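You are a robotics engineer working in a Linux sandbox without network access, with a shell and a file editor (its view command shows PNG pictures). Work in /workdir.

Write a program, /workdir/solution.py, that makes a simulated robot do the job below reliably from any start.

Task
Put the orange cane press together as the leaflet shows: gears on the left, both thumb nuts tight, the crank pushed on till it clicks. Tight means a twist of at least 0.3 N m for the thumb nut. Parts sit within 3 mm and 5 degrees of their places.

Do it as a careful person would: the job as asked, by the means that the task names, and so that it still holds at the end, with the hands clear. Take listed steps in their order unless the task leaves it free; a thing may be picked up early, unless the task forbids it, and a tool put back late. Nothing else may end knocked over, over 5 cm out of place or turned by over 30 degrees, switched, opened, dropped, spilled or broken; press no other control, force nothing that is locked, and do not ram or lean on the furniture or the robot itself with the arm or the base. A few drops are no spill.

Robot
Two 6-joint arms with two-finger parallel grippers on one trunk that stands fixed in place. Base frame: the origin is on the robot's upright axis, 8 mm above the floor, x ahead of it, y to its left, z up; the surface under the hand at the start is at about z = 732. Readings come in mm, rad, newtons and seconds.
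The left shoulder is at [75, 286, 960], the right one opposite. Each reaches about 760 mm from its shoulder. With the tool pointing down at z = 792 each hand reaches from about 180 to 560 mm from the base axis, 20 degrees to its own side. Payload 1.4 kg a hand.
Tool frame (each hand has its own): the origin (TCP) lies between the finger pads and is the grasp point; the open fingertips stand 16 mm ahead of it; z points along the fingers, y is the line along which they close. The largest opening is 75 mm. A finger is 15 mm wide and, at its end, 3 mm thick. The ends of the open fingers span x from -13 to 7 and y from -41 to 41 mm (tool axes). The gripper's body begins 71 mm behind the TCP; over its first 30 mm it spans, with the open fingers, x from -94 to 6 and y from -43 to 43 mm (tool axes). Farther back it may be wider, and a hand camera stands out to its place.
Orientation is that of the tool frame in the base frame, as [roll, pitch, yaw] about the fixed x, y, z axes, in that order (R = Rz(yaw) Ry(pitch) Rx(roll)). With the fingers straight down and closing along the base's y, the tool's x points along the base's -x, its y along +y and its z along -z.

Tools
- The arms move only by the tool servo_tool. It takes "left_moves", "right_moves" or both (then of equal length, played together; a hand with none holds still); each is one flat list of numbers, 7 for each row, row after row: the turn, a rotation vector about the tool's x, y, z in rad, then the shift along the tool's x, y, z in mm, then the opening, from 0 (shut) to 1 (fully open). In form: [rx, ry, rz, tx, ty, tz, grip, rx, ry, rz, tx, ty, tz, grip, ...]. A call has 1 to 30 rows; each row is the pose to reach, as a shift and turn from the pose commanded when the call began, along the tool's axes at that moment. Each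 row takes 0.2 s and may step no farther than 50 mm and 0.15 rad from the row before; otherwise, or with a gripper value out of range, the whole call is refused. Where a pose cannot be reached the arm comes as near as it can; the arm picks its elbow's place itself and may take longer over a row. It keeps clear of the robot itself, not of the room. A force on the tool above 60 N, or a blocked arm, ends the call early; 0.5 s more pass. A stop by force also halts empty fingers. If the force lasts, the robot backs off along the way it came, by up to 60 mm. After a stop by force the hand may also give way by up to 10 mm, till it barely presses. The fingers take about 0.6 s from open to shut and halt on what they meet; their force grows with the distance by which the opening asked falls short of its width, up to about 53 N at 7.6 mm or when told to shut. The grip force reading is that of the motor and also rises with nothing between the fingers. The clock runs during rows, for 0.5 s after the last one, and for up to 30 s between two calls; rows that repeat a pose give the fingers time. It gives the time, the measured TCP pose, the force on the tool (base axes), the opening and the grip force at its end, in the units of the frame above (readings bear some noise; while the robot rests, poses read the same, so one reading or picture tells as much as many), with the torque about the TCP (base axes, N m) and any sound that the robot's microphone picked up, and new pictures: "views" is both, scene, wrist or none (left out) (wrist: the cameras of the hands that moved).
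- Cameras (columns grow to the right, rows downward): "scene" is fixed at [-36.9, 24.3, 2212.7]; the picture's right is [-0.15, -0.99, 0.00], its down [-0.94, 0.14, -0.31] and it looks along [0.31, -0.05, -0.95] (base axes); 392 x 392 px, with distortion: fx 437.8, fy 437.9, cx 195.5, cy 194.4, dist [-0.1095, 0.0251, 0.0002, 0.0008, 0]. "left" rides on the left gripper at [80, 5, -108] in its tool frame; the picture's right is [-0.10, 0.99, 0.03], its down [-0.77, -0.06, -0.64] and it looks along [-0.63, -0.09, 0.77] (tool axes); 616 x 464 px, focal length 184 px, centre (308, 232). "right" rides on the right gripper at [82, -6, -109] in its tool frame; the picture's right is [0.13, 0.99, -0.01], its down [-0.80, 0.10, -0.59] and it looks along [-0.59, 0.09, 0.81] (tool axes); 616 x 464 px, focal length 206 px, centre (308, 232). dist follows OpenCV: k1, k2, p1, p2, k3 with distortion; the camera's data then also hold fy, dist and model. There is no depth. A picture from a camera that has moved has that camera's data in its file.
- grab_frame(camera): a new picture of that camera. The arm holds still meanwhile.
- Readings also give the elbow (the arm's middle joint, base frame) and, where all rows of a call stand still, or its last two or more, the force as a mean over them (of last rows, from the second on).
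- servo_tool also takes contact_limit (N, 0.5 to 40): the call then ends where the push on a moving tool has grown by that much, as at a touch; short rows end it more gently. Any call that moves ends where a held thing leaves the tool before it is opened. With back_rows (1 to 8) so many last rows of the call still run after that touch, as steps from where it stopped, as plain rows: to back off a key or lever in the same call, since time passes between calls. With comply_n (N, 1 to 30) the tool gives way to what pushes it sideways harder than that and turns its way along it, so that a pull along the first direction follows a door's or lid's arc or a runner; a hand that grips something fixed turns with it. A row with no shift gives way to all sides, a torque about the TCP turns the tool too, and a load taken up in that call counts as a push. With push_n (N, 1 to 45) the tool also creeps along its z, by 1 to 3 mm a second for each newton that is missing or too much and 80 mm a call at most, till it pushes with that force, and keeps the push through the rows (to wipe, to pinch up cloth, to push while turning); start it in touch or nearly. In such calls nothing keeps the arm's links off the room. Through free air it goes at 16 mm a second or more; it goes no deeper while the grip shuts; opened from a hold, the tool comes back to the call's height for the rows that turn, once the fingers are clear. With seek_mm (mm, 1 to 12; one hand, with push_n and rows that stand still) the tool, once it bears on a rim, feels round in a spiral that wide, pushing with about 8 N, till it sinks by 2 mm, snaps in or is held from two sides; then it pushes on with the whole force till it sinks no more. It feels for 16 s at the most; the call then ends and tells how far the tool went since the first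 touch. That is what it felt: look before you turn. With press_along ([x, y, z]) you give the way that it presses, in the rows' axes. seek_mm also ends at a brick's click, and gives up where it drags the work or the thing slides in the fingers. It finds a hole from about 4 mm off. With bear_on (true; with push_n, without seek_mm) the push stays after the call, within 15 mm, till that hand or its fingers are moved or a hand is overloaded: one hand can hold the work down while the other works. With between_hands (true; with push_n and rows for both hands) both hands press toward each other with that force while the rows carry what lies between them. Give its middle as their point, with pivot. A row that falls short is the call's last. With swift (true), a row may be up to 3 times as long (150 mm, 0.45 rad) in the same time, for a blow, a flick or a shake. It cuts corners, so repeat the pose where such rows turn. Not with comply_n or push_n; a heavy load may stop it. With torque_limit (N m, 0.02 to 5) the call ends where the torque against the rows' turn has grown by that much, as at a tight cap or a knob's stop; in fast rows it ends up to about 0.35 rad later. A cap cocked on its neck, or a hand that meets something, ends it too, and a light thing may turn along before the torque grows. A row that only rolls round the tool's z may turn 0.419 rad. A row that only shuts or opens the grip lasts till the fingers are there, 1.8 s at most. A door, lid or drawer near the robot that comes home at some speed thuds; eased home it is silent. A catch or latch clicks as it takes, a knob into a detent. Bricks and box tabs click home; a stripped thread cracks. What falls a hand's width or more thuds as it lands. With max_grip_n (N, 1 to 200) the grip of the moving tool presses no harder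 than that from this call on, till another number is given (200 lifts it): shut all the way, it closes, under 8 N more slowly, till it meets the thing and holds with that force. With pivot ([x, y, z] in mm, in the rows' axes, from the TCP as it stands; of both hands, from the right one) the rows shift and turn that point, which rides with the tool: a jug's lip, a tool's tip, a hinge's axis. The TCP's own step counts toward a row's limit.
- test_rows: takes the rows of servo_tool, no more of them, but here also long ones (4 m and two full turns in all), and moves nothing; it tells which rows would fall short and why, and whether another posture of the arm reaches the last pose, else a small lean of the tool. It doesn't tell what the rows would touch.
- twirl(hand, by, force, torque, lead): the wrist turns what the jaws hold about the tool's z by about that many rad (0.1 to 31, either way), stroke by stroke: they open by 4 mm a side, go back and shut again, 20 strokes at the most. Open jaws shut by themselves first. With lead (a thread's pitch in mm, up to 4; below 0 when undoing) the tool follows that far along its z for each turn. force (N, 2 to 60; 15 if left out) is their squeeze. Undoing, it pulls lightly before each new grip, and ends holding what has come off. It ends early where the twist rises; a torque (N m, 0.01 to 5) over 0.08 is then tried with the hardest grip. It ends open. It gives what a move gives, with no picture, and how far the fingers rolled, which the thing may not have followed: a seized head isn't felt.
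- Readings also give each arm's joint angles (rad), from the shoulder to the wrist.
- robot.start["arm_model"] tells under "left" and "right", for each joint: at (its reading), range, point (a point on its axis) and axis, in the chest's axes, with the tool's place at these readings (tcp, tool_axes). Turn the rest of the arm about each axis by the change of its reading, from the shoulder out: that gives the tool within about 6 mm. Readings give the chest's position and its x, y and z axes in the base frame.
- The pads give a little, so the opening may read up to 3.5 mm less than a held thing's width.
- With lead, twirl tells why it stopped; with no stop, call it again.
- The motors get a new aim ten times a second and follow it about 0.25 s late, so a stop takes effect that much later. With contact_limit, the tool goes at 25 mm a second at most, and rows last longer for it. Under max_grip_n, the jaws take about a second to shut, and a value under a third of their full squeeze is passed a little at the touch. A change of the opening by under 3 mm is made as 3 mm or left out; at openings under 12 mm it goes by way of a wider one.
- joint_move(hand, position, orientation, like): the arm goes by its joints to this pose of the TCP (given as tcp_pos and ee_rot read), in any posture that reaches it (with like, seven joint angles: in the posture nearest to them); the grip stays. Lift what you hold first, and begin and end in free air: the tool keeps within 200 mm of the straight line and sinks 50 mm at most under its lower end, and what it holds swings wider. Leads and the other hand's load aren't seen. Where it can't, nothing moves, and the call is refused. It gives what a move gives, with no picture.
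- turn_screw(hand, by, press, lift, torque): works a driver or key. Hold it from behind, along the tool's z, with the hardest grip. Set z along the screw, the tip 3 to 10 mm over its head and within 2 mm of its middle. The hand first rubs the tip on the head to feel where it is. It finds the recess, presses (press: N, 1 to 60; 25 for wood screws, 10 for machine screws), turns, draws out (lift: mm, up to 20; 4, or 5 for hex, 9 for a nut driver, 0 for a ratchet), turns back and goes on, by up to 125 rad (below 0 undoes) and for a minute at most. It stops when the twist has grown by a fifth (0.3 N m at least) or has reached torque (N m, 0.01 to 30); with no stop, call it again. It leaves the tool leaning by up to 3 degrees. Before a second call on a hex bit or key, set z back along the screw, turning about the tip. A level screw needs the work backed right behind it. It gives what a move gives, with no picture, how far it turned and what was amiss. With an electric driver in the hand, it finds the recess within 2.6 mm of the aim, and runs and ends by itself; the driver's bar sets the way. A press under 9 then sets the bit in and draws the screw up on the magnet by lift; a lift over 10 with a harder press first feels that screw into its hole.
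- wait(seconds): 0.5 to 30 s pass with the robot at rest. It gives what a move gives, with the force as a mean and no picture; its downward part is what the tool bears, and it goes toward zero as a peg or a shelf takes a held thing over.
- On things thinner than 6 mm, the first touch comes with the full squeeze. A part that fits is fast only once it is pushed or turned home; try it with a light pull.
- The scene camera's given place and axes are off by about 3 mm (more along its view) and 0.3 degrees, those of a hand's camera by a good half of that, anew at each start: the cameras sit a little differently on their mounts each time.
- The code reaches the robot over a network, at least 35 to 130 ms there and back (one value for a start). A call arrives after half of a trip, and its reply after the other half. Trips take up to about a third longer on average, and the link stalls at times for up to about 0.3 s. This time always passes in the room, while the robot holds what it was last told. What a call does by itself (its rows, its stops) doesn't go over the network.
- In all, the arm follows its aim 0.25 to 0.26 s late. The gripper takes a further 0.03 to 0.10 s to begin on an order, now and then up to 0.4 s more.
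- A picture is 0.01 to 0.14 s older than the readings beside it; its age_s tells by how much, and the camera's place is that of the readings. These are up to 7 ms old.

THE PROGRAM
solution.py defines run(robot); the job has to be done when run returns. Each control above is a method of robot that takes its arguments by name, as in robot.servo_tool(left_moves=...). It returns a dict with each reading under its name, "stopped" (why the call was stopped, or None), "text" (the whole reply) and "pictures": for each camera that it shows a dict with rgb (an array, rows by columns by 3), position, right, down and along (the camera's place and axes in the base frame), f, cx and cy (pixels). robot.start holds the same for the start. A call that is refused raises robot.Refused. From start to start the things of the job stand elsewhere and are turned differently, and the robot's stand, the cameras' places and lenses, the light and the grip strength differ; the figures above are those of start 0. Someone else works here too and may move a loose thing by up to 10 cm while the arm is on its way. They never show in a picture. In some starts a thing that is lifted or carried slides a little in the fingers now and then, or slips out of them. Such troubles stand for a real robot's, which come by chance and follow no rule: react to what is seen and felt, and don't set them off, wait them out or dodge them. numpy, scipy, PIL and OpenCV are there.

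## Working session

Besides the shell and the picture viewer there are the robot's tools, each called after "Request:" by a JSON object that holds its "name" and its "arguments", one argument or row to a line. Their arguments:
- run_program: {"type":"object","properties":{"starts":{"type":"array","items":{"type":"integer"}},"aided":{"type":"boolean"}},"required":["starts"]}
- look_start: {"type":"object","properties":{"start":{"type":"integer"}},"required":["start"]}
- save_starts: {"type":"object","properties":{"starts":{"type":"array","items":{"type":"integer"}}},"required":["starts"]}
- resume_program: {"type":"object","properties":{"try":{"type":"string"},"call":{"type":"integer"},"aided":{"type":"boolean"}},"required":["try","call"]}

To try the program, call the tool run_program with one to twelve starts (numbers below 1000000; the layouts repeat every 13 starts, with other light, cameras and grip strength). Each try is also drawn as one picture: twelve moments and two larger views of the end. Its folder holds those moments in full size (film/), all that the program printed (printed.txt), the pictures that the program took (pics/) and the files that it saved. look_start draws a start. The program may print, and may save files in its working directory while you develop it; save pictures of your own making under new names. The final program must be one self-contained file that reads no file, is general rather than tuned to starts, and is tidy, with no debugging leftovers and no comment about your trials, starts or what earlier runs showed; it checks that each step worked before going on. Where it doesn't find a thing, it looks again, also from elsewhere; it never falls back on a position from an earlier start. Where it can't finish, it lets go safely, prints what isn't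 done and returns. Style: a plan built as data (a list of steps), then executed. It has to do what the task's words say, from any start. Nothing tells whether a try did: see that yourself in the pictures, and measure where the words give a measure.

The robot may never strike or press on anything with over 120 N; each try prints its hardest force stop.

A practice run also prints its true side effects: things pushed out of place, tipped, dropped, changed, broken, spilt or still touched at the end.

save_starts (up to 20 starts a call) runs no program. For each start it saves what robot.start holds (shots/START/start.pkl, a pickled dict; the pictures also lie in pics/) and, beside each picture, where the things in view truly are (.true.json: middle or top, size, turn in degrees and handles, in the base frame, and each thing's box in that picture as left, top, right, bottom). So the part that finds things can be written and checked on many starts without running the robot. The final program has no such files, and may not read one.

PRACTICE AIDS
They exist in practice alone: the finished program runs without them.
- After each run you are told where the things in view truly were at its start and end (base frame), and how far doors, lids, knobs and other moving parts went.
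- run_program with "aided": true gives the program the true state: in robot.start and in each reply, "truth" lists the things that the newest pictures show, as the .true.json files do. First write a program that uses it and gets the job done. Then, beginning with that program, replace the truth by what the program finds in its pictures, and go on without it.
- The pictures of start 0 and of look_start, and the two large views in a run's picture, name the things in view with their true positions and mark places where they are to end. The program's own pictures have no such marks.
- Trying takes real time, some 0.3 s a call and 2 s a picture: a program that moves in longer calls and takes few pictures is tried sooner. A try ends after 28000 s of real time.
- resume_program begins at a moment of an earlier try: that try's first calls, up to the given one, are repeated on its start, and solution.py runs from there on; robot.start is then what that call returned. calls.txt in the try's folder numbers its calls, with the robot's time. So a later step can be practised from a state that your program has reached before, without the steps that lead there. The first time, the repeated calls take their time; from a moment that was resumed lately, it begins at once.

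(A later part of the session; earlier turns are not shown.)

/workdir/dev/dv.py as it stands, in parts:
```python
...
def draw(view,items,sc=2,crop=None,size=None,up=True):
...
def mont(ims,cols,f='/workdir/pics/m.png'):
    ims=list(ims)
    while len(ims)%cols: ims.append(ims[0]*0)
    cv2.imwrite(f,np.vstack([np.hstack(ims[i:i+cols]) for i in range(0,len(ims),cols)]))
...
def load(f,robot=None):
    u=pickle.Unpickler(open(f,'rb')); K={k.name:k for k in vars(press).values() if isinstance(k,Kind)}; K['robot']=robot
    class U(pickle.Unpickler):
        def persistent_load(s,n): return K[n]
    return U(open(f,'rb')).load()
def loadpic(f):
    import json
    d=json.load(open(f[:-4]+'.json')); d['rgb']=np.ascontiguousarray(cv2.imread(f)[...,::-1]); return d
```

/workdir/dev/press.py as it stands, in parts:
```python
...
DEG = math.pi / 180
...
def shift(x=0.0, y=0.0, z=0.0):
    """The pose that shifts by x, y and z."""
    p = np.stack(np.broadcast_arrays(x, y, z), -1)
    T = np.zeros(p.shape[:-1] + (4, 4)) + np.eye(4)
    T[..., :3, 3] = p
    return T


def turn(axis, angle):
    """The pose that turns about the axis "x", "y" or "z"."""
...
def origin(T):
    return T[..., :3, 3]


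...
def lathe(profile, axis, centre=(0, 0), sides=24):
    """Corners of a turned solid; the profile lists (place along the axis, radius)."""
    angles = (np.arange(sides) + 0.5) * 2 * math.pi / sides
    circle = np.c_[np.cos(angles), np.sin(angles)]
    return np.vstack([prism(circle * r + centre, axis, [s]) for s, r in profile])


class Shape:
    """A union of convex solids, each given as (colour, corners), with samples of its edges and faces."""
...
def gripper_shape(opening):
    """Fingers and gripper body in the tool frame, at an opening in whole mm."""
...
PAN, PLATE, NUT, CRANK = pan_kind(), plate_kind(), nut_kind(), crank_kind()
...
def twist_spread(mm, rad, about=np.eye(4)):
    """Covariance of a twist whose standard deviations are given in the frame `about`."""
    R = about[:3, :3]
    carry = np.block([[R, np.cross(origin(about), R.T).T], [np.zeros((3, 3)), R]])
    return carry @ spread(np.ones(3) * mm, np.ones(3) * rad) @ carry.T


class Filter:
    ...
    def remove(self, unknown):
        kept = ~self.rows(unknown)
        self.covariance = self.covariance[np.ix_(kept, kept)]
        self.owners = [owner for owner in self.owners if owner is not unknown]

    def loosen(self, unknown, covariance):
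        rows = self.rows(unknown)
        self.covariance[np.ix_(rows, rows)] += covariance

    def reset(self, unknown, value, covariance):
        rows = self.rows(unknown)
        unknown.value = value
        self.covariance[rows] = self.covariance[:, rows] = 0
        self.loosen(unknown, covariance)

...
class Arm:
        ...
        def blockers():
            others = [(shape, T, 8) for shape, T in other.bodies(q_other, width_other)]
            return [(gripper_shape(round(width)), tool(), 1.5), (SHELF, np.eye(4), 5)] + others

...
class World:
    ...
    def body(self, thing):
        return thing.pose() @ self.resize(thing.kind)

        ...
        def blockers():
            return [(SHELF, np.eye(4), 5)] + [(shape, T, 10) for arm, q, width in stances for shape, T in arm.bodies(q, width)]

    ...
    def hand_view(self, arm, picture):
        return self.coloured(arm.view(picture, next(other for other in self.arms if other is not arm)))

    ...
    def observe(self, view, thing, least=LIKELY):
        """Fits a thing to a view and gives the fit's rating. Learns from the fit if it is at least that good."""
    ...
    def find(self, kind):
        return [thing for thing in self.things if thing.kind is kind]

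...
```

View /workdir/pics/m.png

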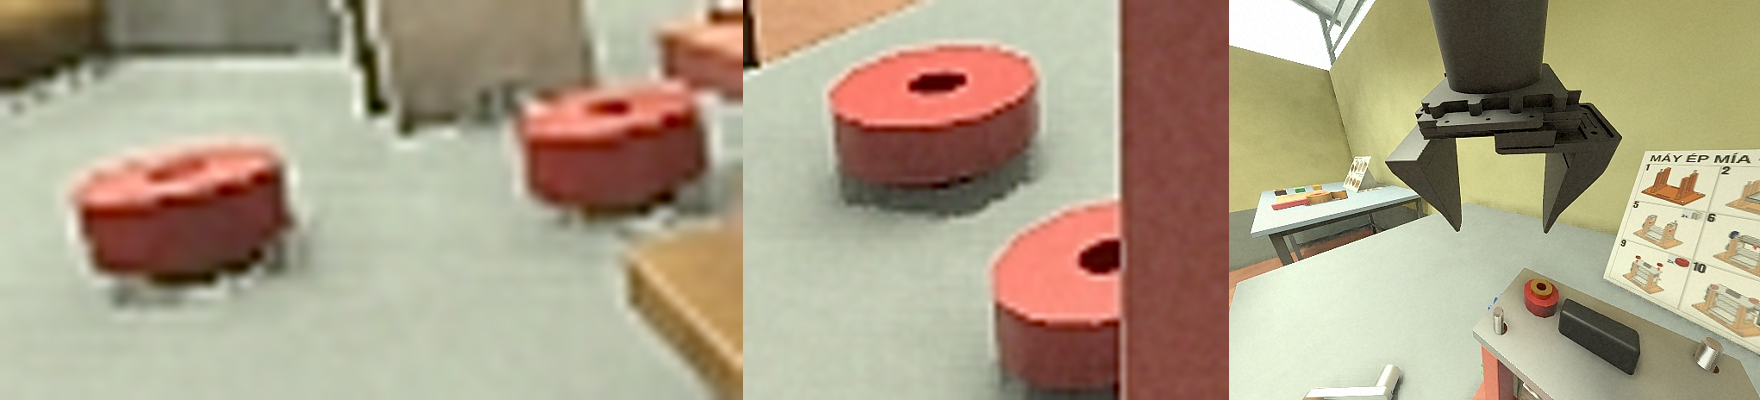

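```bash
cd /workdir/dev && cat > t3.py <<'E'
from dv import *
def shape(R,z0,h,rc=8):
    return Shape([("red", lathe([(z0, R), (17, R)], "z")),("yellow", lathe([(0, rc), (z0, rc)], "z",sides=16))], 2, [((0, 0, 17), h, 1), ((0, 0, 0), h, -1)])
W,_,_=load('../runs/021_start130/s344.pkl'); w=W.world; h=W.hands[1]; h.width=75
v=w.hand_view(h,loadpic('../runs/021_start130/raw/346.png')); pl=w.find(PLATE)[0]; n=[t for t in w.find(NUT) if t.carrier is w.frame][0]; w.things.remove(n); print(w.observe(v,pl)); w.things.append(n)
ims=[]
for P in ((14.75,5,4.1,8),):
    NUT.shape=shape(*P); n.carrier=pl
    for k in range(2): w.belief.reset(n.place,n.place.value if k else shift(10,40,25*.962)@turn('x',math.pi),twist_spread((4,4,.2),.003)); print(w.observe(v,n,0))
    ims.append(draw(v,[(NUT.shape,w.body(n))],12,crop=6,size=(500,500)))
for P in ((14.75,5,4.1),(14.75,4,4.1),(14.75,6,4.1),(14.5,5,4.1),(14.5,6,4.1),(14.75,5,3.8)):
    NUT.shape=shape(*P); o=[]
    for c in (330,332,334):
        W,_,_=load('../runs/021_start130/s329.pkl'); w=W.world; h=W.hands[1]; n=[t for t in w.find(NUT) if t.carrier is h][0]
        v=w.hand_view(h,loadpic(f'../runs/021_start130/raw/{c}.png')); w.observe(v,w.frame); w.belief.loosen(n.place,twist_spread(3,.03)); r=w.observe(v,n)
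        o.append((round(float(r),2),origin(n.place.value).round(1),(n.place.value[:2,2]/DEG).round(1)))
    print(P,*[' '.join(map(str,x)) for x in o],sep=' | ')
    if len(ims)<2: ims.append(draw(v,[(NUT.shape,w.body(n),w.blockers(v,n)),(Shape([('dark',h.points) for h in gripper_shape(27).hulls],1),v.blockers()[0][1])],12,crop=30,size=(500,500)))
mont(ims,2)
E
python3 t3.py
```

```text
0.7254824793593043
0.6059587840635735
0.6109742564685164
(14.75, 5, 4.1) | 0.79 [-0.2  0.2 19.6] [-0.3 -0.2] | 0.79 [-0.3  0.2 19.6] [-0.1 -0. ] | 0.71 [ 0.1  0.2 19.3] [-0.4 -0.1]
(14.75, 4, 4.1) | 0.82 [-1.4  0.3 20.7] [ 1.  -0.1] | 0.83 [-1.4  0.3 20.7] [ 1.2 -0. ] | 0.74 [-1.   0.3 20.3] [0.7 0. ]
(14.75, 6, 4.1) | 0.76 [ 1.2  0.1 18.3] [-1.7 -0.4] | 0.76 [ 1.1  0.1 18.3] [-1.6 -0.1] | 0.69 [ 1.2  0.1 18.3] [-1.6 -0.1]
(14.5, 5, 4.1) | 0.79 [ 0.6  0.1 18.5] [ 0.  -0.2] | 0.79 [ 0.5  0.1 18.5] [ 0.2 -0.1] | 0.71 [ 0.8  0.  18.2] [-0.1 -0. ]
(14.5, 6, 4.1) | 0.75 [ 1.8 -0.1 17.4] [-1.3 -0.4] | 0.74 [ 1.9  0.  17.2] [-1.3 -0.1] | 0.66 [ 1.9  0.  17.2] [-1.3 -0.1]
(14.75, 5, 3.8) | 0.79 [-0.2  0.2 19.6] [-0.1 -0. ] | 0.79 [-0.3  0.2 19.7] [-0. -0.] | 0.71 [-0.   0.2 19.4] [-0.3 -0.1]
```

View /workdir/pics/m.png

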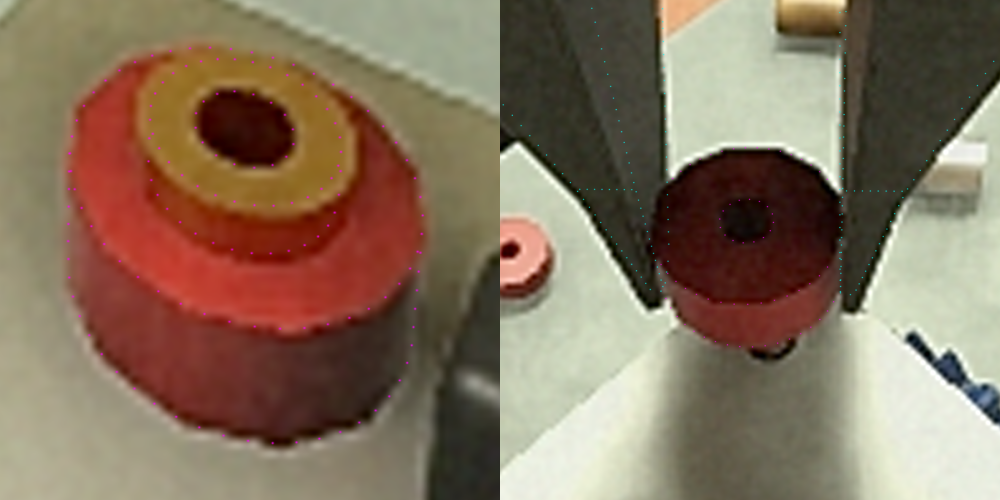

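```bash
cd /workdir && ls src dev && wc -l src/* && cat src/p1*.py src/p2*.py
```

```text
dev:
__pycache__
a.txt
b.txt
be0.py
build.py
c1.py
cal0.py
cfg.py
crop0.py
dv.py
e1.py
ed.py
fr0.py
fr1.pkl
fr1.py
gr0.py
harness.py
k0.py
kin0.py
lag.py
lg
mkobs.py
mkobs2.py
mont.py
obs014.pkl
obs019.pkl
ov.py
pa0.py
pl.py
pl2.py
posneg.pkl
press.py
sh0.py
sv.py
sv2.py
sv3.py
t1.py
t2.py
t3.py
t4.py
t5.py
t6.py
t7.py
vis0.py
w0.pkl
w1.pkl
w10.pkl
w12.pkl
w2.pkl
w3.pkl
w4.pkl
w5.pkl
w6.pkl
w7.pkl
w8.pkl
w9.pkl
zoom.py

src:
p1_geometry.py
p2_shapes.py
p3_vision.py
p4_things.py
p5_filter.py
p6_world.py
p7_hand.py
p8_planner.py
p9_work.py
  172 src/p1_geometry.py
  208 src/p2_shapes.py
  221 src/p3_vision.py
   92 src/p4_things.py
  197 src/p5_filter.py
  223 src/p6_world.py
  153 src/p7_hand.py
  226 src/p8_planner.py
  322 src/p9_work.py
 1814 total
"""Puts the cane press together with two soft arms.

Every thing is a small solid model. One Kalman filter fits these models to the edges in the
pictures and so learns where the things are and how far the arms' readings are off. A planner
picks hand and grip for each part, and the steps of PLAN (at the end) are carried out and checked.
Lengths are in mm and angles in rad. Poses are 4 x 4 matrices, single or stacked.
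"""
import contextlib
import functools
import itertools
import math
from dataclasses import dataclass

import cv2
import numpy as np
from scipy.sparse.csgraph import dijkstra
from scipy.spatial import ConvexHull
from scipy.spatial.transform import Rotation

cv2.setNumThreads(1)

# ------------------------------------------------------------------------------------- geometry

DEG = math.pi / 180
X, Y, Z = np.eye(3)


def norm(v):
    return np.linalg.norm(v, axis=-1)


def unit(v):
    return v / np.maximum(norm(v), 1e-9)[..., None]


def shift(x=0.0, y=0.0, z=0.0):
    """The pose that shifts by x, y and z."""
    p = np.stack(np.broadcast_arrays(x, y, z), -1)
    T = np.zeros(p.shape[:-1] + (4, 4)) + np.eye(4)
    T[..., :3, 3] = p
    return T


def turn(axis, angle):
    """The pose that turns about the axis "x", "y" or "z"."""
    i, j = {"x": (1, 2), "y": (2, 0), "z": (0, 1)}[axis]
    T = np.zeros(np.shape(angle) + (4, 4)) + np.eye(4)
    T[..., i, i] = T[..., j, j] = np.cos(angle)
    T[..., j, i] = np.sin(angle)
    T[..., i, j] = -T[..., j, i]
    return T


def twist(v):
    """The pose with the shift v[:3] and the rotation vector v[3:]."""
    v = np.asarray(v, float)
    T = shift(v[..., 0], v[..., 1], v[..., 2])
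    T[..., :3, :3] = Rotation.from_rotvec(v[..., 3:]).as_matrix()
    return T


def scaling(s):
    return np.diag([s, s, s, 1.0])


def untwist(T):
    return np.concatenate([T[..., :3, 3], Rotation.from_matrix(T[..., :3, :3]).as_rotvec()], -1)


def inv(T):
    return np.linalg.inv(T)


def apply(T, points):
    return np.asarray(points) @ np.swapaxes(T[..., :3, :3], -1, -2) + T[..., None, :3, 3]


def origin(T):
    return T[..., :3, 3]


def heading(T):
    return math.atan2(T[1, 0], T[0, 0])


def difference(A, B):
    """Shift and rotation vector, in base axes, that lead from pose B to pose A."""
    spin = Rotation.from_matrix(A[..., :3, :3] @ np.swapaxes(B[..., :3, :3], -1, -2)).as_rotvec()
    return np.concatenate([origin(A) - origin(B), spin], -1)


def displaced(T, v):
    """Pose T, shifted by v[:3] and turned about its own origin by v[3:], in base axes."""
    return shift(*origin(T)) @ twist(v) @ shift(*-origin(T)) @ T


def between(A, B, mm, rad=0.08):
    """Poses on the straight way from A (left out) to B, with steps no longer than given."""
    d = difference(B, A)
    n = max(1, math.ceil(norm(d[:3]) / mm), math.ceil(norm(d[3:]) / rad))
    return np.array([displaced(A, d * k / n) for k in range(1, n + 1)])


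def grid(*axes):
    """All combinations of the values, one array for each axis."""
    return [a.ravel() for a in np.meshgrid(*axes, indexing="ij")]


# ----------------------------------------------------------------------------------- kinematics

SIDES = {"left": -1, "right": 1}
JOINT_LOW = np.array([-2.58, -1.535, 0.035, -1.535, 0.035, -2.059])
JOINT_HIGH = np.array([3.01, 2.059, 3.054, 1.535, 3.106, 2.059])
UPPER_ARM, FOREARM, ELBOW_OFFSET, WRIST, HAND, HAND_OFFSET = 264, 245, 60, 74, 166.3, 44
STRETCHED = math.atan2(ELBOW_OFFSET, FOREARM)
FLANGE_TO_TOOL = shift(HAND, 0, -HAND_OFFSET) @ turn("y", math.pi / 2)
POINTING_DOWN = turn("y", math.pi)


def arm_base(side):
    return np.array([60.0, -300.0 * SIDES[side], 960.0])


def links(side, q):
    """Frames of shoulder, elbow, both wrist joints and tool at the joint angles q."""
    s = SIDES[side]
    q = np.moveaxis(q, -1, 0)
    shoulder = shift(*arm_base(side)) @ turn("z", s * q[0]) @ shift(20) @ turn("y", q[1])
    elbow = shoulder @ shift(z=UPPER_ARM) @ turn("y", q[2] - math.pi / 2)
    pitch = elbow @ shift(FOREARM, 0, ELBOW_OFFSET) @ turn("y", q[3])
    yaw = pitch @ shift(WRIST) @ turn("z", s * (math.pi / 2 - q[4]))
    return shoulder, elbow, pitch, yaw, yaw @ turn("x", s * q[5]) @ FLANGE_TO_TOOL


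def forward(side, q):
    return links(side, q)[-1]


def inverse(side, T):
    """Joint angles for the tool pose T; out of reach, the elbow's angle lies below its range."""
    s = SIDES[side]
    w = origin(T) - HAND_OFFSET * T[..., :3, 0] - HAND * T[..., :3, 2] - arm_base(side)
    swing = np.arctan2(w[..., 1], w[..., 0])
    R = turn("z", -swing) @ T
    yaw = np.arcsin(np.clip(R[..., 1, 2], -1, 1))
    pitch = np.arctan2(-R[..., 2, 2], R[..., 0, 2])
    out = np.hypot(w[..., 0], w[..., 1]) - 20 - WRIST * np.cos(pitch)
    up = w[..., 2] + WRIST * np.sin(pitch)
    fore = math.hypot(FOREARM, ELBOW_OFFSET)
    c = (out**2 + up**2 - UPPER_ARM**2 - fore**2) / (2 * UPPER_ARM * fore)
    bend = np.arccos(np.clip(c, -1, 1))
    q1 = np.arctan2(out, up) - np.arctan2(fore * np.sin(bend), UPPER_ARM + fore * np.cos(bend))
    q2 = np.where(c < 1, bend + STRETCHED, 1 - c)
    M = turn("z", -yaw) @ turn("y", -pitch) @ R @ turn("y", -math.pi / 2)
    roll = np.arctan2(M[..., 2, 1], M[..., 1, 1])
    return np.stack([s * swing, q1, q2, pitch - q1 - q2 + math.pi / 2, math.pi / 2 - s * yaw, s * roll], -1)


def leeway(q):
    """How far the joints are from their stops, or the arm from being stretched out."""
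    return np.minimum(np.minimum(q - JOINT_LOW, JOINT_HIGH - q).min(-1), (q[..., 2] - STRETCHED) / 4)


def jacobian(side, q, point=np.eye(4)):
    """Motion of a frame that rides with the tool (mm and rad, base axes) for each joint's turn."""
    T = forward(side, q + 1e-5 * np.eye(7, 6)) @ point
    return difference(T[:6], T[6]).T / 1e-5


def tool_pose(point, azimuth, tilt, roll=0.0):
    """The tool at a point, leaning from straight down by tilt towards the azimuth."""
    return shift(*point) @ turn("z", azimuth) @ turn("y", -tilt) @ POINTING_DOWN @ turn("z", roll)
# --------------------------------------------------------------------------------- solid models

def box(x, y, z):
    """Corners of a box; a single number stands for the range from minus to plus that much."""
    return np.stack(grid(*[(-r, r) if np.isscalar(r) else r for r in (x, y, z)]), -1).astype(float)


def prism(outline, axis, span):
    return np.array([np.insert(np.array(p, float), "xyz".index(axis), s) for s in span for p in outline])


def lathe(profile, axis, centre=(0, 0), sides=24):
    """Corners of a turned solid; the profile lists (place along the axis, radius)."""
    angles = (np.arange(sides) + 0.5) * 2 * math.pi / sides
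    circle = np.c_[np.cos(angles), np.sin(angles)]
    return np.vstack([prism(circle * r + centre, axis, [s]) for s, r in profile])


class Shape:
    """A union of convex solids, each given as (colour, corners), with samples of its edges and faces."""

    def __init__(self, solids, step=2.5, holes=()):
        self.colours = [colour for colour, _ in solids]
        self.hulls = [ConvexHull(corners) for _, corners in solids]
        self.step, self.holes = step, holes
        planes = [h.equations[np.unique(h.equations.round(4), axis=0, return_index=True)[1]] for h in self.hulls]
        self.planes = np.vstack(planes).astype(np.float32)
        self.first_plane = np.cumsum([0] + [len(p) for p in planes[:-1]])
        self.corners = np.vstack([h.points for h in self.hulls])
        self.low, self.high = self.corners.min(0), self.corners.max(0)
        self.centre = (self.low + self.high) / 2
        self.radius = norm(self.corners - self.centre).max()

    def distance(self, points):
        """A lower bound of each point's distance from the shape; below zero inside."""
        heights = self.planes[:, :3] @ points.astype(np.float32).T + self.planes[:, 3:]
        return np.min([part.max(0) for part in np.split(heights, self.first_plane[1:])], 0)

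    def hides(self, eye, points, grown=-0.1):
        """Which points lie behind the shape, or in it, as seen from the eye."""
        height = (self.planes[:, :3] @ eye + self.planes[:, 3] - grown).astype(np.float32)
        climb = (points - eye).astype(np.float32) @ self.planes[:, :3].T
        climb[np.abs(climb) < 1e-6] = 1e-6
        crossing = -height / climb
        enters = np.maximum.reduceat(np.where(climb < 0, crossing, 0), self.first_plane, axis=1)
        leaves = np.minimum.reduceat(np.where(climb > 0, crossing, 1), self.first_plane, axis=1)
        return (enters < leaves).any(1)

    def edges(self):
        """Pieces of the union's edges: middle, extent, both faces' normals, and (sharp, slack, weight)."""
        rows = []
        for colour, hull in zip(self.colours, self.hulls):
            normals = hull.equations[:, :3]
            for (i, k), j in np.ndenumerate(hull.neighbors):
                if j > i and normals[i] @ normals[j] < 0.9999:
                    a, b = hull.points[np.delete(hull.simplices[i], k)]
                    n = max(1, round(norm(b - a) / self.step))
                    marks = (normals[i] @ normals[j] < 0.8, EDGE_SLACK.get(colour, 0.0), 0)
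                    rows += [(a + (b - a) * (t + 0.5) / n, (b - a) / n, normals[i], normals[j], marks) for t in range(n)]
        rows = np.array(rows)
        p, n1, n2 = rows[:, 0], rows[:, 2], rows[:, 3]
        cos = (n1 * n2).sum(1, keepdims=True)
        along1, along2 = unit(n1 * cos - n2), unit(n2 * cos - n1)
        covered1, covered2, goes_on1, goes_on2, buried = (self.distance(p + probe) < 0 for probe in (
            0.15 * n1 + 0.3 * along1, 0.15 * n2 + 0.3 * along2,
            -0.02 * n1 - 0.3 * along1, -0.02 * n2 - 0.3 * along2, 0.2 * unit(n1 + n2)))
        rows = rows[np.where(covered1 ^ covered2, buried | ~np.where(covered1, goes_on2, goes_on1),
                             ~(covered1 | buried | goes_on1 | goes_on2))]
        for centre, radius, facing in self.holes:
            rim = lathe([(centre[2], radius)], "z", centre[:2], 16)
            extent = (np.roll(rim, -1, 0) - np.roll(rim, 1, 0)) / 2
            rows = np.vstack([rows, np.stack(np.broadcast_arrays(rim, extent, facing * Z, facing * Z, X), 1)])
        return rows

    def faces(self):
        """Points spread evenly over the surface, their normals and their colours."""
        triangles = np.vstack([h.points[h.simplices] for h in self.hulls])
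        normals = np.vstack([h.equations[:, :3] for h in self.hulls])
        colours = np.repeat(self.colours, [len(h.simplices) for h in self.hulls])
        area = np.cumsum(norm(np.cross(triangles[:, 1] - triangles[:, 0], triangles[:, 2] - triangles[:, 0])))
        which = np.searchsorted(area, np.linspace(0, area[-1], 500, endpoint=False))
        points = np.einsum("nk,nkc->nc", np.random.default_rng(0).dirichlet([1, 1, 1], 500), triangles[which])
        outside = self.distance(points + 0.2 * normals[which]) > 0
        return points[outside], normals[which[outside]], colours[which[outside]]

    def skin(self):
        """Points that stand for the shape in tests of clearance."""
        points = np.vstack([self.corners, self.edges[:, 0], self.faces[0]])
        return points[np.unique(np.round(points / max(4, self.step)), axis=0, return_index=True)[1]]

    def edges_seen(self, eye, most):
        rows = self.edges.copy()
        front1, front2 = (((eye - rows[:, 0]) * rows[:, k]).sum(1) > 0 for k in (2, 3))
        rows[:, 4, 2] = np.where(front1 ^ front2, 1.0, 0.35)
        rows = rows[(front1 ^ front2) | (front1 & (rows[:, 4, 0] > 0))]
        stride = len(rows) // most + 1
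        rows = rows[::stride] * np.array([1, stride, 1, 1, 1])[:, None]
        return rows[~self.hides(eye, rows[:, 0])]

    def faces_seen(self, eye, most):
        """Points on the faces in sight, how squarely they are seen and their colours."""
        points, normals, colours = self.faces
        squarely = (unit(eye - points) * normals).sum(1)
        i = np.flatnonzero((squarely > 0.15) & ~np.isin(colours, PLAIN))
        i = i[::len(i) // most + 1]
        i = i[~self.hides(eye, points[i])]
        return points[i], squarely[i], colours[i]


# Sizes of the press at scale 1. Its x points away from the robot and its y to the gears' side.
PLAIN = ("steel", "fluted")
EDGE_SLACK = {"green": 1.2, "blue": 1.2, "fluted": 0.4}
BASE_TOP, SLOT_FOOT, POST_TOP, STUD_TOP = 12, 46.5, 150, 175.3
CHEEK_Y, STUD_X = 58, 29
BRASS_HEIGHT, WHITE_HEIGHT, BLACK_HEIGHT = 22, 46.2, 33.8
GREEN_AXIS = SLOT_FOOT + BRASS_HEIGHT
BLUE_AXIS = GREEN_AXIS + WHITE_HEIGHT
GREEN_END, BLUE_END = 72, 99
PLATE_THICKNESS, NUT_HEIGHT, HUB_LENGTH = 8, 17, 20
REST_AXIS, REST_SPACING = 32.5, 36.5


def frame_shape():
    solids = [("warm", box(72, 100, (1, BASE_TOP)))]
    for side in (-1, 1):
        cheek = (side * (CHEEK_Y - 7.5), side * (CHEEK_Y + 7.5))
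        foot = [(-55, BASE_TOP), (55, BASE_TOP), (41.7, SLOT_FOOT), (-41.7, SLOT_FOOT)]
        post = np.array([(14.7, SLOT_FOOT), (41.7, SLOT_FOOT), (41.7, POST_TOP), (16.3, POST_TOP), (14.7, POST_TOP - 3)])
        solids += [("warm", prism(outline, "y", cheek)) for outline in (foot, post, post * (-1, 1))]
        solids += [("steel", lathe([(POST_TOP, 4), (STUD_TOP, 4)], "z", (-side * STUD_X, side * CHEEK_Y), 12)),
                   ("warm", box((side * 58.4, side * 62), 29, (BASE_TOP, 17)))]
    return Shape(solids, 3)


def bearing_shape(colour, height, cradle_up, cradle_down):
    solids = []
    cradle = [(0, 6.5), (3.4, 5.4), (5.9, 3.0), (8.4, 0), (14, 0)]
    for side in (-1, 1):
        solids += [box((side * 14, side * 20), (y * 8.6, y * 12.5), (0, height)) for y in (-1, 1)]
        for piece in zip(cradle, cradle[1:]):
            outline = [(side * x, z) for x, depth in piece for z in (cradle_down * depth, height - cradle_up * depth)]
            solids.append(prism(outline, "y", (-12.5, 12.5)))
    return Shape([(colour, solid) for solid in solids], 1.5)


def roller_solids(colour, end, at=(0, 0)):
    return [("fluted", lathe([(-44, 19), (-41, 22), (41, 22), (44, 19)], "y", at, 20)),
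            ("steel", lathe([(-end, 5), (1 - end, 6), (75, 6)], "y", at, 16)),
            (colour, lathe([(74.5, 23.5), (86.5, 23.5)], "y", at, 20))]


def rest_solids():
    rails = [box((x + side * 16.5, x + side * 22.5), 38, (8, 18)) for x in (-REST_SPACING, REST_SPACING) for side in (-1, 1)]
    return [("warm", solid) for solid in [box(68.5, 45.5, (0, 8))] + rails]


def pan_shape():
    def rim(inset):
        arc = (48, 40) + (7 - inset) * np.array([(1, 0), (0.71, 0.71), (0, 1)])
        return np.vstack([arc, arc[::-1] * (-1, 1), -arc, arc[::-1] * (1, -1)])

    outer, inner = rim(0), rim(2)
    walls = [prism([outer[k - 1], outer[k], inner[k], inner[k - 1]], "z", (0, 24)) for k in range(12)]
    return Shape([("steel", solid) for solid in walls + [prism(inner, "z", (0, 2))]], 3)


def plate_shape():
    holes = [((side * STUD_X, -side * CHEEK_Y, PLATE_THICKNESS), 5.5, 1) for side in (-1, 1)]
    return Shape([("steel", box(43, 75, (0, PLATE_THICKNESS))), ("dark", box(7, 21.5, (PLATE_THICKNESS, 30)))], 3, holes)


def nut_shape():
    holes = [((0, 0, NUT_HEIGHT), 4.3, 1), ((0, 0, 0), 4.3, -1)]
    return Shape([("red", lathe([(0, 15), (NUT_HEIGHT, 15)], "z"))], 2, holes)


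def crank_shape():
    """The origin is the mouth of the hub; the arm hangs down."""
    arm = [(side * x, z) for side in (-1, 1) for x, z in ((7, 12), (12, 7), (12, -83), (7, -88))]
    return Shape([("steel", lathe([(0, 12), (-HUB_LENGTH, 12)], "y")),
                  ("steel", prism(arm, "y", (-HUB_LENGTH, -28))),
                  ("yellow", lathe([(-28, 7), (-36, 12), (-88, 12), (-92, 9)], "y", (0, -76), 16))], 2)


@functools.lru_cache(maxsize=None)
def gripper_shape(opening):
    """Fingers and gripper body in the tool frame, at an opening in whole mm."""
    solids = [box((-84, -4), 43, (-84, -71)), box((-94, -70), 16, (-104, -71)),
              lathe([(-84, 29), (-190, 29)], "z", (-44, 0), 12)]
    tip, neck, root = [(-3, 2, 16), (4, 2, 16)], [(6, 8, -12), (-26, 8, -12)], [(-50, 17, -36), (-50, 24, -58)]
    for side in (-1, 1):
        for piece in (tip + neck, neck + root + [(6, 24, -58)], root + [(-92, 24, -55), (-92, 24, -58)],
                      [(x, 24, z) for x in (-92, -4) for z in (-58, -71)]):
            solids.append(np.array([(x, side * (opening / 2 + y), z) for x, thick, z in piece for y in (0, thick)]))
    return Shape([("dark", solid) for solid in solids], 7)


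def dark_shape(step, *solids):
    return Shape([("dark", solid) for solid in solids], step)


LINK_SHAPES = (dark_shape(30, box(38, 42, (-35, 300))),
               dark_shape(25, box((-35, 60), 45, (-35, 90)), box((0, 275), 32, (28, 92))),
               dark_shape(15, box((-30, 105), 36, (-32, 40)), box((40, 108), 32, (40, 100))))
SHELF = dark_shape(50, box((-140, 162), 434, (820, 862)), lathe([(862, 45), (2000, 45)], "z", (-60, 0), 8))
```

```bash
cd /workdir && cat src/p3*.py src/p4*.py
```

```text
# --------------------------------------------------------------------------------------- vision

def ramp(values, no, yes):
    """-1 at `no` and before it, +1 at `yes` and beyond it."""
    return np.clip((values - no) / (yes - no), 0, 1) * 2 - 1


def sample(image, uv):
    """The image's values at the places uv (rows of pixel pairs); zero outside of it."""
    return cv2.remap(image, np.clip(uv, -9, 9999).astype(np.float32), None, cv2.INTER_LINEAR)


class View:
    """One picture with its lens. `pose` is a function, as the camera's place is learnt over time."""

    def __init__(self, picture, pose, unknowns, blockers):
        self.rgb, self.pose, self.unknowns, self.blockers = picture["rgb"], pose, unknowns, blockers
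        self.focal = np.array([picture["f"], picture.get("fy", picture["f"])])
        self.centre = np.array([picture["cx"], picture["cy"]]) - 0.5
        self.distortion = picture.get("dist")
        self.size = self.rgb.shape[:2]
        fine = cv2.resize(np.sqrt(self.rgb.astype(np.float32) + 8) * 16, None, fx=2, fy=2, interpolation=cv2.INTER_CUBIC)
        self.fine = fine = cv2.GaussianBlur(fine, (0, 0), 1.0)
        gx, gy = cv2.Sobel(fine, -1, 1, 0, scale=0.25), cv2.Sobel(fine, -1, 0, 1, scale=0.25)
        self.tensor = np.dstack([(gx * gx - gy * gy).mean(2), 2 * (gx * gy).mean(2)])
        self.grain = math.sqrt(np.median(norm(self.tensor[::7, ::7])))
        self.faint = 2.0 + 2.5 * self.grain
        self.edge_maps, self.colour_maps = {}, {}

    def project(self, points):
        p = points[..., :2] / np.maximum(points[..., 2:], 1)
        if self.distortion is not None:
            k1, k2, p1, p2, k3 = self.distortion
            x, y = p[..., 0], p[..., 1]
            r = np.minimum(x * x + y * y, 1.5)
            gain = 1 + r * (k1 + r * (k2 + r * k3))
            p = np.stack([x * gain + 2 * p1 * x * y + p2 * (r + 2 * x * x),
                          y * gain + 2 * p2 * x * y + p1 * (r + 2 * y * y)], -1)
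        return p * self.focal + self.centre

    def contains(self, uv):
        return ((uv > 2) & (uv < np.array(self.size[::-1]) - 3)).all(-1)

    def cover(self, bodies):
        """The pixels that these (shape, pose) pairs fill."""
        mask = np.zeros(self.size, np.uint8)
        to_camera = inv(self.pose())
        for shape, T in bodies:
            for hull in shape.hulls:
                points = apply(to_camera @ T, hull.points)
                ahead, behind = points[points[:, 2] >= 5], points[points[:, 2] < 5, None]
                cuts = ahead + (behind - ahead) * (5 - ahead[:, 2:]) / (behind - ahead)[..., 2:]
                if len(ahead):
                    uv = self.project(np.vstack([ahead, cuts.reshape(-1, 3)]))
                    cv2.fillConvexPoly(mask, cv2.convexHull(np.clip(uv, -2e4, 2e4).round().astype(np.int32)), 1)
        return mask

    def learn_colours(self, table):
        """Rates each pixel for each colour, against the grey of the pixels that should be table."""
        level = np.log(cv2.GaussianBlur(self.rgb.astype(np.float32), (0, 0), 0.6) + 10)
        small, table = level[2::4, 2::4], table[2::4, 2::4] > 0
        if table.sum() < 50:
            table = small.mean(2) > np.median(small)
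        warmth = small[..., 0] - small[..., 2]
        table &= np.abs(warmth - np.percentile(warmth[table], 30, method="nearest")) < 0.12
        local = np.median(small[table], 0)
        for limit, reach in ((0.5, 14), (0.2, 7)):
            weight = (table & (np.abs((small - local).mean(2)) < limit)).astype(np.float32)
            total, share = (cv2.GaussianBlur(a, (0, 0), reach) for a in (weight[..., None] * small, weight))
            local = (total + 0.01 * local) / (share[..., None] + 0.01)
        r, g, b = np.moveaxis(level - cv2.resize(local, self.size[::-1]), 2, 0)
        light = (r + g + b) / 3
        warm, red = ramp(r - b, 0.25, 0.6), ramp((r - g) / np.maximum(r - b, 0.1), 0.5, 0.7)
        tint = np.maximum(np.abs(r - b), np.abs(r - g))
        rough = np.sqrt(cv2.resize(norm(self.tensor), self.size[::-1], interpolation=cv2.INTER_AREA)) / self.faint
        maps = {"warm": warm, "red": np.minimum(warm, red), "yellow": np.minimum(warm, -red),
                "green": ramp(g - np.maximum(r, b), 0.05, 0.25), "blue": ramp(b - np.maximum(r, g), 0.1, 0.35),
                "dark": np.minimum(ramp(light, -0.25, -0.6), ramp(tint, 0.9, 0.5)),
                "white": np.min([ramp(light, -0.9, -0.45), ramp(tint, 0.7, 0.35),
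                                 np.maximum(ramp(light, -0.1, 0.25), ramp(r - b, -0.04, 0.09))], 0),
                "print": ramp(cv2.GaussianBlur(rough, (0, 0), 3), 0.6, 1.6),
                "table": np.min([ramp(np.abs(light), 0.3, 0.08), ramp(tint, 0.25, 0.08), ramp(rough, 2.0, 0.8)], 0)}
        self.colour_maps = {name: np.round(127 * (rating + 1)).astype(np.uint8) for name, rating in maps.items()}

    def colour(self, name, uv):
        return sample(self.colour_maps[name], uv) / 127 - 1

    def edge_map(self, blur):
        """Thinned edges as vectors of twice their normal's angle, spread over `blur` pixels."""
        if blur not in self.edge_maps:
            tensor = cv2.resize(self.tensor, self.size[::-1], interpolation=cv2.INTER_AREA)
            power = norm(tensor) + 1e-6
            thinned = tensor * ((power / cv2.dilate(power, np.ones((3, 3))))**2 / (power + self.faint**2))[..., None]
            self.edge_maps[blur] = cv2.GaussianBlur(thinned, (0, 0), blur) * math.hypot(1.1, 1.5 * blur)
        return self.edge_maps[blur]

    def edge_pixels(self, C, edges):
        """Places, unit normals and lengths in the picture of edge pieces with the pose C in the camera."""
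        uv = self.project(apply(C, edges[:, 0]))
        along = self.project(apply(C, edges[:, 0] + 0.1 * edges[:, 1])) - uv
        return uv, unit(along[:, ::-1] * (-1, 1)), 10 * norm(along)

    def nearest_edges(self, uv, normals, reach):
        """Distance to the likeliest edge along each normal, and how clear that edge is (0 to 1)."""
        steps = np.arange(-reach - 1, reach + 1.01, 0.5)
        across = (uv[:, None] + steps[:, None] * normals[:, None]) * 2 + 0.5
        profile = np.mean([sample(self.fine, across + normals[:, None, ::-1] * (k, -k)) for k in np.linspace(-4.8, 4.8, 5)], 0)
        parallel = np.maximum((unit(sample(self.tensor, across[:, 1:-1])) * doubled(normals)[:, None]).sum(2), 0)
        strength = norm(profile[:, 2:] - profile[:, :-2]) / math.sqrt(3)
        before, at, after, steps = strength[:, :-2], strength[:, 1:-1], strength[:, 2:], steps[2:-2]
        clear = ((at >= before) & (at > after)) * parallel[:, 1:-1]**2 * at**2 / (at**2 + (0.6 + self.grain)**2)
        best = np.arange(len(uv)), (clear * at**0.3 * np.exp(-(steps / reach)**2)).argmax(1)
        before, at, after, clear = before[best], at[best], after[best], clear[best]
        return steps[best[1]] + 0.25 * (clear > 0) * (before - after) / np.minimum(before - 2 * at + after, -1e-6), clear


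def doubled(normals):
    return np.stack([normals[..., 0]**2 - normals[..., 1]**2, 2 * normals[..., 0] * normals[..., 1]], -1)


def in_sight(eye, points, bodies):
    """Which points no body hides from the eye. Bodies are (shape, pose, margin)."""
    free = np.ones(len(points), bool)
    rays, lengths = unit(points - eye), norm(points - eye)
    for shape, T, margin in bodies:
        middle = apply(T, [shape.centre])[0] - eye
        passing = norm(middle - np.clip(rays @ middle, 0, lengths)[:, None] * rays)
        i = np.flatnonzero(free & (passing < 1.1 * shape.radius + 2 * margin))
        if len(i):
            local = apply(inv(T), np.vstack([eye, points[i]]))
            free[i] = ~shape.hides(local[0], local[1:], margin)
    return free


class Outline:
    """What a view should show of a shape near one pose. It rates poses near that one."""

    def __init__(self, view, shape, C, bodies=(), most=150, open_pixels=None):
        self.view, self.open_pixels = view, open_pixels
        eye = origin(inv(C))
        edges, (points, squarely, colours) = shape.edges_seen(eye, most), shape.faces_seen(eye, 80)
        _, normals, lengths = view.edge_pixels(C, edges)
        shown, tinted = (in_sight(np.zeros(3), apply(C, p), bodies) & (apply(C, p)[:, 2] > 20) for p in (edges[:, 0], points))
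        lengths = np.minimum(lengths, 3 * np.median(lengths)) * edges[:, 4, 2] if len(edges) else lengths
        self.edges, self.normals = edges[shown], doubled(normals[shown])
        self.edge_weights = lengths[shown] / (lengths.sum() + 1e-9)
        self.points, self.colours = points[tinted], colours[tinted]
        self.point_weights = squarely[tinted] / (squarely.sum() + 1e-9)
        self.pixels_per_mm = view.focal[0] / max(30, apply(C, [shape.centre])[0, 2])

    def usable(self, uv):
        return self.view.contains(uv) * (1 if self.open_pixels is None else sample(self.open_pixels, uv))

    def share(self, C):
        """The part of the outline that is in sight."""
        if len(self.edges) < 8:
            return 0.0
        return float(self.usable(self.view.project(apply(C[None], self.edges[:, 0])))[0] @ self.edge_weights)

    def rate(self, poses, blur):
        """Evidence for each pose in the camera: about 1 if all fits, below 0 if little does."""
        if len(self.edges) < 8:
            return np.zeros(len(poses))
        uv = self.view.project(apply(poses, self.edges[:, 0]))
        match = np.clip((sample(self.view.edge_map(blur), uv) * self.normals).sum(2), 0, 1)
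        return ((1.6 * match - 0.2) * self.usable(uv)) @ self.edge_weights + 0.5 * self.rate_colours(poses, 0.3)

    def rate_colours(self, poses, par):
        rating = np.zeros(len(poses))
        for name in np.unique(self.colours):
            uv = self.view.project(apply(poses, self.points[self.colours == name]))
            rating += ((self.view.colour(name, uv) - par) * self.usable(uv)) @ self.point_weights[self.colours == name]
        return rating

    def verdict(self, C):
        """The part of the outline that lies right on edges, less a share for wrong colours."""
        view = self.view
        uv, normals, _ = view.edge_pixels(C, self.edges)
        offsets, clear = view.nearest_edges(uv, normals, 1.5)
        slack = self.edges[:, 4, 1] * self.pixels_per_mm
        met = (clear * np.exp(-offsets**2 / (1.6 + 2 * slack**2)) * self.usable(uv[None])[0]) @ self.edge_weights
        return (met + 0.3 * min(self.rate_colours(C[None], 0)[0], 0)) / (self.share(C) + 0.03)


def blur_for(pixels):
    return 4 if pixels > 9 else 2 if pixels > 3 else 1


def search(rate, covariance, reach, count=300):
    """The twist with the best rating, found by drawing from a Gaussian that narrows round the best.

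    `rate` takes twists and their scatter in mm; `reach` turns rad into mm.
    """
    random = np.random.default_rng(0)
    root = np.linalg.cholesky(covariance + 1e-12 * np.eye(6))
    scatter = norm(norm(root) * np.repeat([1, reach / 2], 3))
    draws = np.vstack([np.zeros(6), 1.3 * random.normal(size=(2 * count, 6))])
    for width in (0.5, 0.3, 0.17, 0.1, 0.05):
        merit = rate(draws @ root.T, 2 * width * scatter) - 0.004 * norm(draws)**2
        best = draws[np.argsort(-merit)[:max(2, int(count * width / 8))]]
        draws = np.vstack([best, best[random.integers(len(best), size=count)] + width * random.normal(size=(count, 6))])
    return root @ best[0]


def fit_edges(view, edges, C, start, prior, reaches=(3, 3, 2, 2, 1.5, 1.5)):
    """Refines a twist and a change of scale on the edges; gives them with their covariance."""
    def posed(v):
        return C @ twist(v[:6]) @ scaling(1 + v[6])

    v, stiffness = start, inv(prior)
    for reach in reaches:
        uv, normals, lengths = view.edge_pixels(posed(v), edges)
        offsets, clear = view.nearest_edges(uv, normals, reach)
        moved = view.project(apply(np.array([posed(v + 1e-5 * e) for e in np.eye(7)]), edges[:, 0]))
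        slope = ((moved - uv) * normals).sum(2) / 1e-5
        slack = edges[:, 4, 1] * view.focal[0] / apply(posed(v), edges[:, 0])[:, 2]
        weights = clear * view.contains(uv) * np.minimum(lengths, 6) / 8 / ((0.15 * reach + 0.2)**2 + slack**2)
        weights /= 1 + offsets**2 / ((0.3 * reach)**2 + slack**2)
        covariance = inv(stiffness + slope * weights @ slope.T)
        v = v + covariance @ (slope @ (weights * offsets) - stiffness @ v)
    return v, covariance
# ----------------------------------------------------------------------------- kinds of things

PAD = 8
LEANS = np.arange(-55, 56, 5) * DEG
ALL_ROUND = np.r_[LEANS, np.arange(60, 301, 15) * DEG]


def grips(point, closing, width, leans=LEANS, cost=0.0, half=(0, 0, 0)):
    """(tool pose, width, cost) for each lean about the y of `closing`, with the camera on either side.

    The middle of the pads lies at the point, or by `half` out from it towards the hand.
    """
    poses = closing @ turn("y", leans) @ POINTING_DOWN
    poses = shift(*(point - poses[:, :3, 2] * half).T) @ poses @ shift(z=-PAD)
    return [(T @ turn("z", flip), width, cost) for T in poses for flip in (0, math.pi)]


ALONG_Y, ALONG_X = np.eye(4), turn("z", math.pi / 2)


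@dataclass(eq=False)
class Kind:
    """`bulk` is the shape to keep clear of and `period` the range of turns on the table that look different.

    `rests` are the usual ways to lie there, `falls` the others.
    """
    name: str
    shape: Shape
    grips: list = ()
    bulk: Shape = None
    period: float = math.pi
    rests: tuple = (np.eye(4),)
    falls: tuple = ()
    scaled: bool = True
    weight: float = 0.2
    balance: tuple = (0, 0, 10)

    def __post_init__(self):
        self.bulk = self.bulk or self.shape


def bearing_kind(name, colour, weight, height, cradle_up, cradle_down):
    middle = np.array([0, 0, height / 2])
    holds = (grips(middle, ALONG_Y, 25, ALL_ROUND, 0.3, (10, 0, max(height / 2 - 10.5, 2.5)))
             + grips(middle, ALONG_Y, 25, ALL_ROUND, 0.0, (5, 0, max(height / 2 - 16, 0.5)))
             + grips(middle, ALONG_X, 40, ALL_ROUND, 2.0, (0, 0, max(height / 2 - 14, 1.5))))
    falls = [shift(z=12.5) @ turn("x", side * math.pi / 2) @ shift(*-middle) for side in (1, -1)]
    falls += [shift(z=20) @ turn("y", side * math.pi / 2) @ shift(*-middle) for side in (1, -1)]
    falls += [shift(z=height) @ turn("y", math.pi)] * (cradle_up != cradle_down)
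    return Kind(name, bearing_shape(colour, height, cradle_up, cradle_down), holds,
                dark_shape(6, box(20, 12.5, (0, height))), falls=tuple(falls), weight=weight)


def roller_kind(colour, end):
    holds = [grip for roll in LEANS[2::3] for y, cost in ((-14, 0.8), (6, 0.0), (24, 0.5))
             for grip in grips((0, y, 0), turn("y", roll) @ ALONG_X, 44, LEANS[1::2], cost)]
    bulk = dark_shape(8, *(lathe([(a, r), (b, r)], "y", sides=8) for a, b, r in ((-44, 44, 23), (-end, 75, 6.5), (74, 87, 27))))
    return Kind(colour + " gear roller", Shape(roller_solids(colour, end), 3), holds, bulk, 2 * math.pi,
                (shift(z=REST_AXIS),), (shift(z=23.5),), weight=4.0, balance=(0, 6, 0))


def pan_kind():
    holds = [grip for side in (-1, 1) for along in (-15, 0, 15) for grip in
             grips((side * 54, along, 16.5), ALONG_X, 2, cost=abs(along) / 40) + grips((along, side * 46, 16.5), ALONG_Y, 2, cost=abs(along) / 40)]
    return Kind("juice pan", pan_shape(), holds, weight=1.4)


def plate_kind():
    holds = [grip for y in (-13, 0, 13) for grip in grips((0, y, 19.5), ALONG_X, 14, cost=abs(y) / 8)]
    return Kind("top plate", plate_shape(), holds, weight=2.5)


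def nut_kind():
    holds = [grip for yaw in np.arange(0, math.pi, 15 * DEG) for grip in grips((0, 0, 10.5), turn("z", yaw), 30, LEANS[1::2])]
    return Kind("thumb nut", nut_shape(), holds, period=0.0)


def crank_kind():
    holds = [grip for z, cost in ((-28, 0.0), (-45, 0.5)) for grip in grips((0, -24, z), ALONG_Y, 8, np.arange(0, 360, 7.5) * DEG, cost)]
    rests = tuple(shift(z=12) @ turn("y", side * math.pi / 2) for side in (1, -1))
    return Kind("crank", crank_shape(), holds, None, 2 * math.pi, rests, weight=1.5, balance=(0, -28, -36))


FRAME = Kind("frame", frame_shape())
LEAFLET = Kind("leaflet", Shape([("print", prism([(-95, 0), (53, 265), (96, 0)], "y", (-210, 210)))], 8), scaled=False)
REST = Kind("roller rest", Shape(rest_solids(), 3), scaled=False)
GREEN, BLUE = roller_kind("green", GREEN_END), roller_kind("blue", BLUE_END)
PAN, PLATE, NUT, CRANK = pan_kind(), plate_kind(), nut_kind(), crank_kind()
BRASS = bearing_kind("brass bearing", "yellow", 0.8, BRASS_HEIGHT, 1, 0)
WHITE = bearing_kind("white bearing", "white", 0.5, WHITE_HEIGHT, 1, 1)
BLACK = bearing_kind("black bearing", "dark", 0.4, BLACK_HEIGHT, 0, 1)
ON_THE_TABLE = (NUT, NUT, PLATE, GREEN, BLUE, PAN, BLACK, BLACK, CRANK, BRASS, BRASS, WHITE, WHITE)
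```

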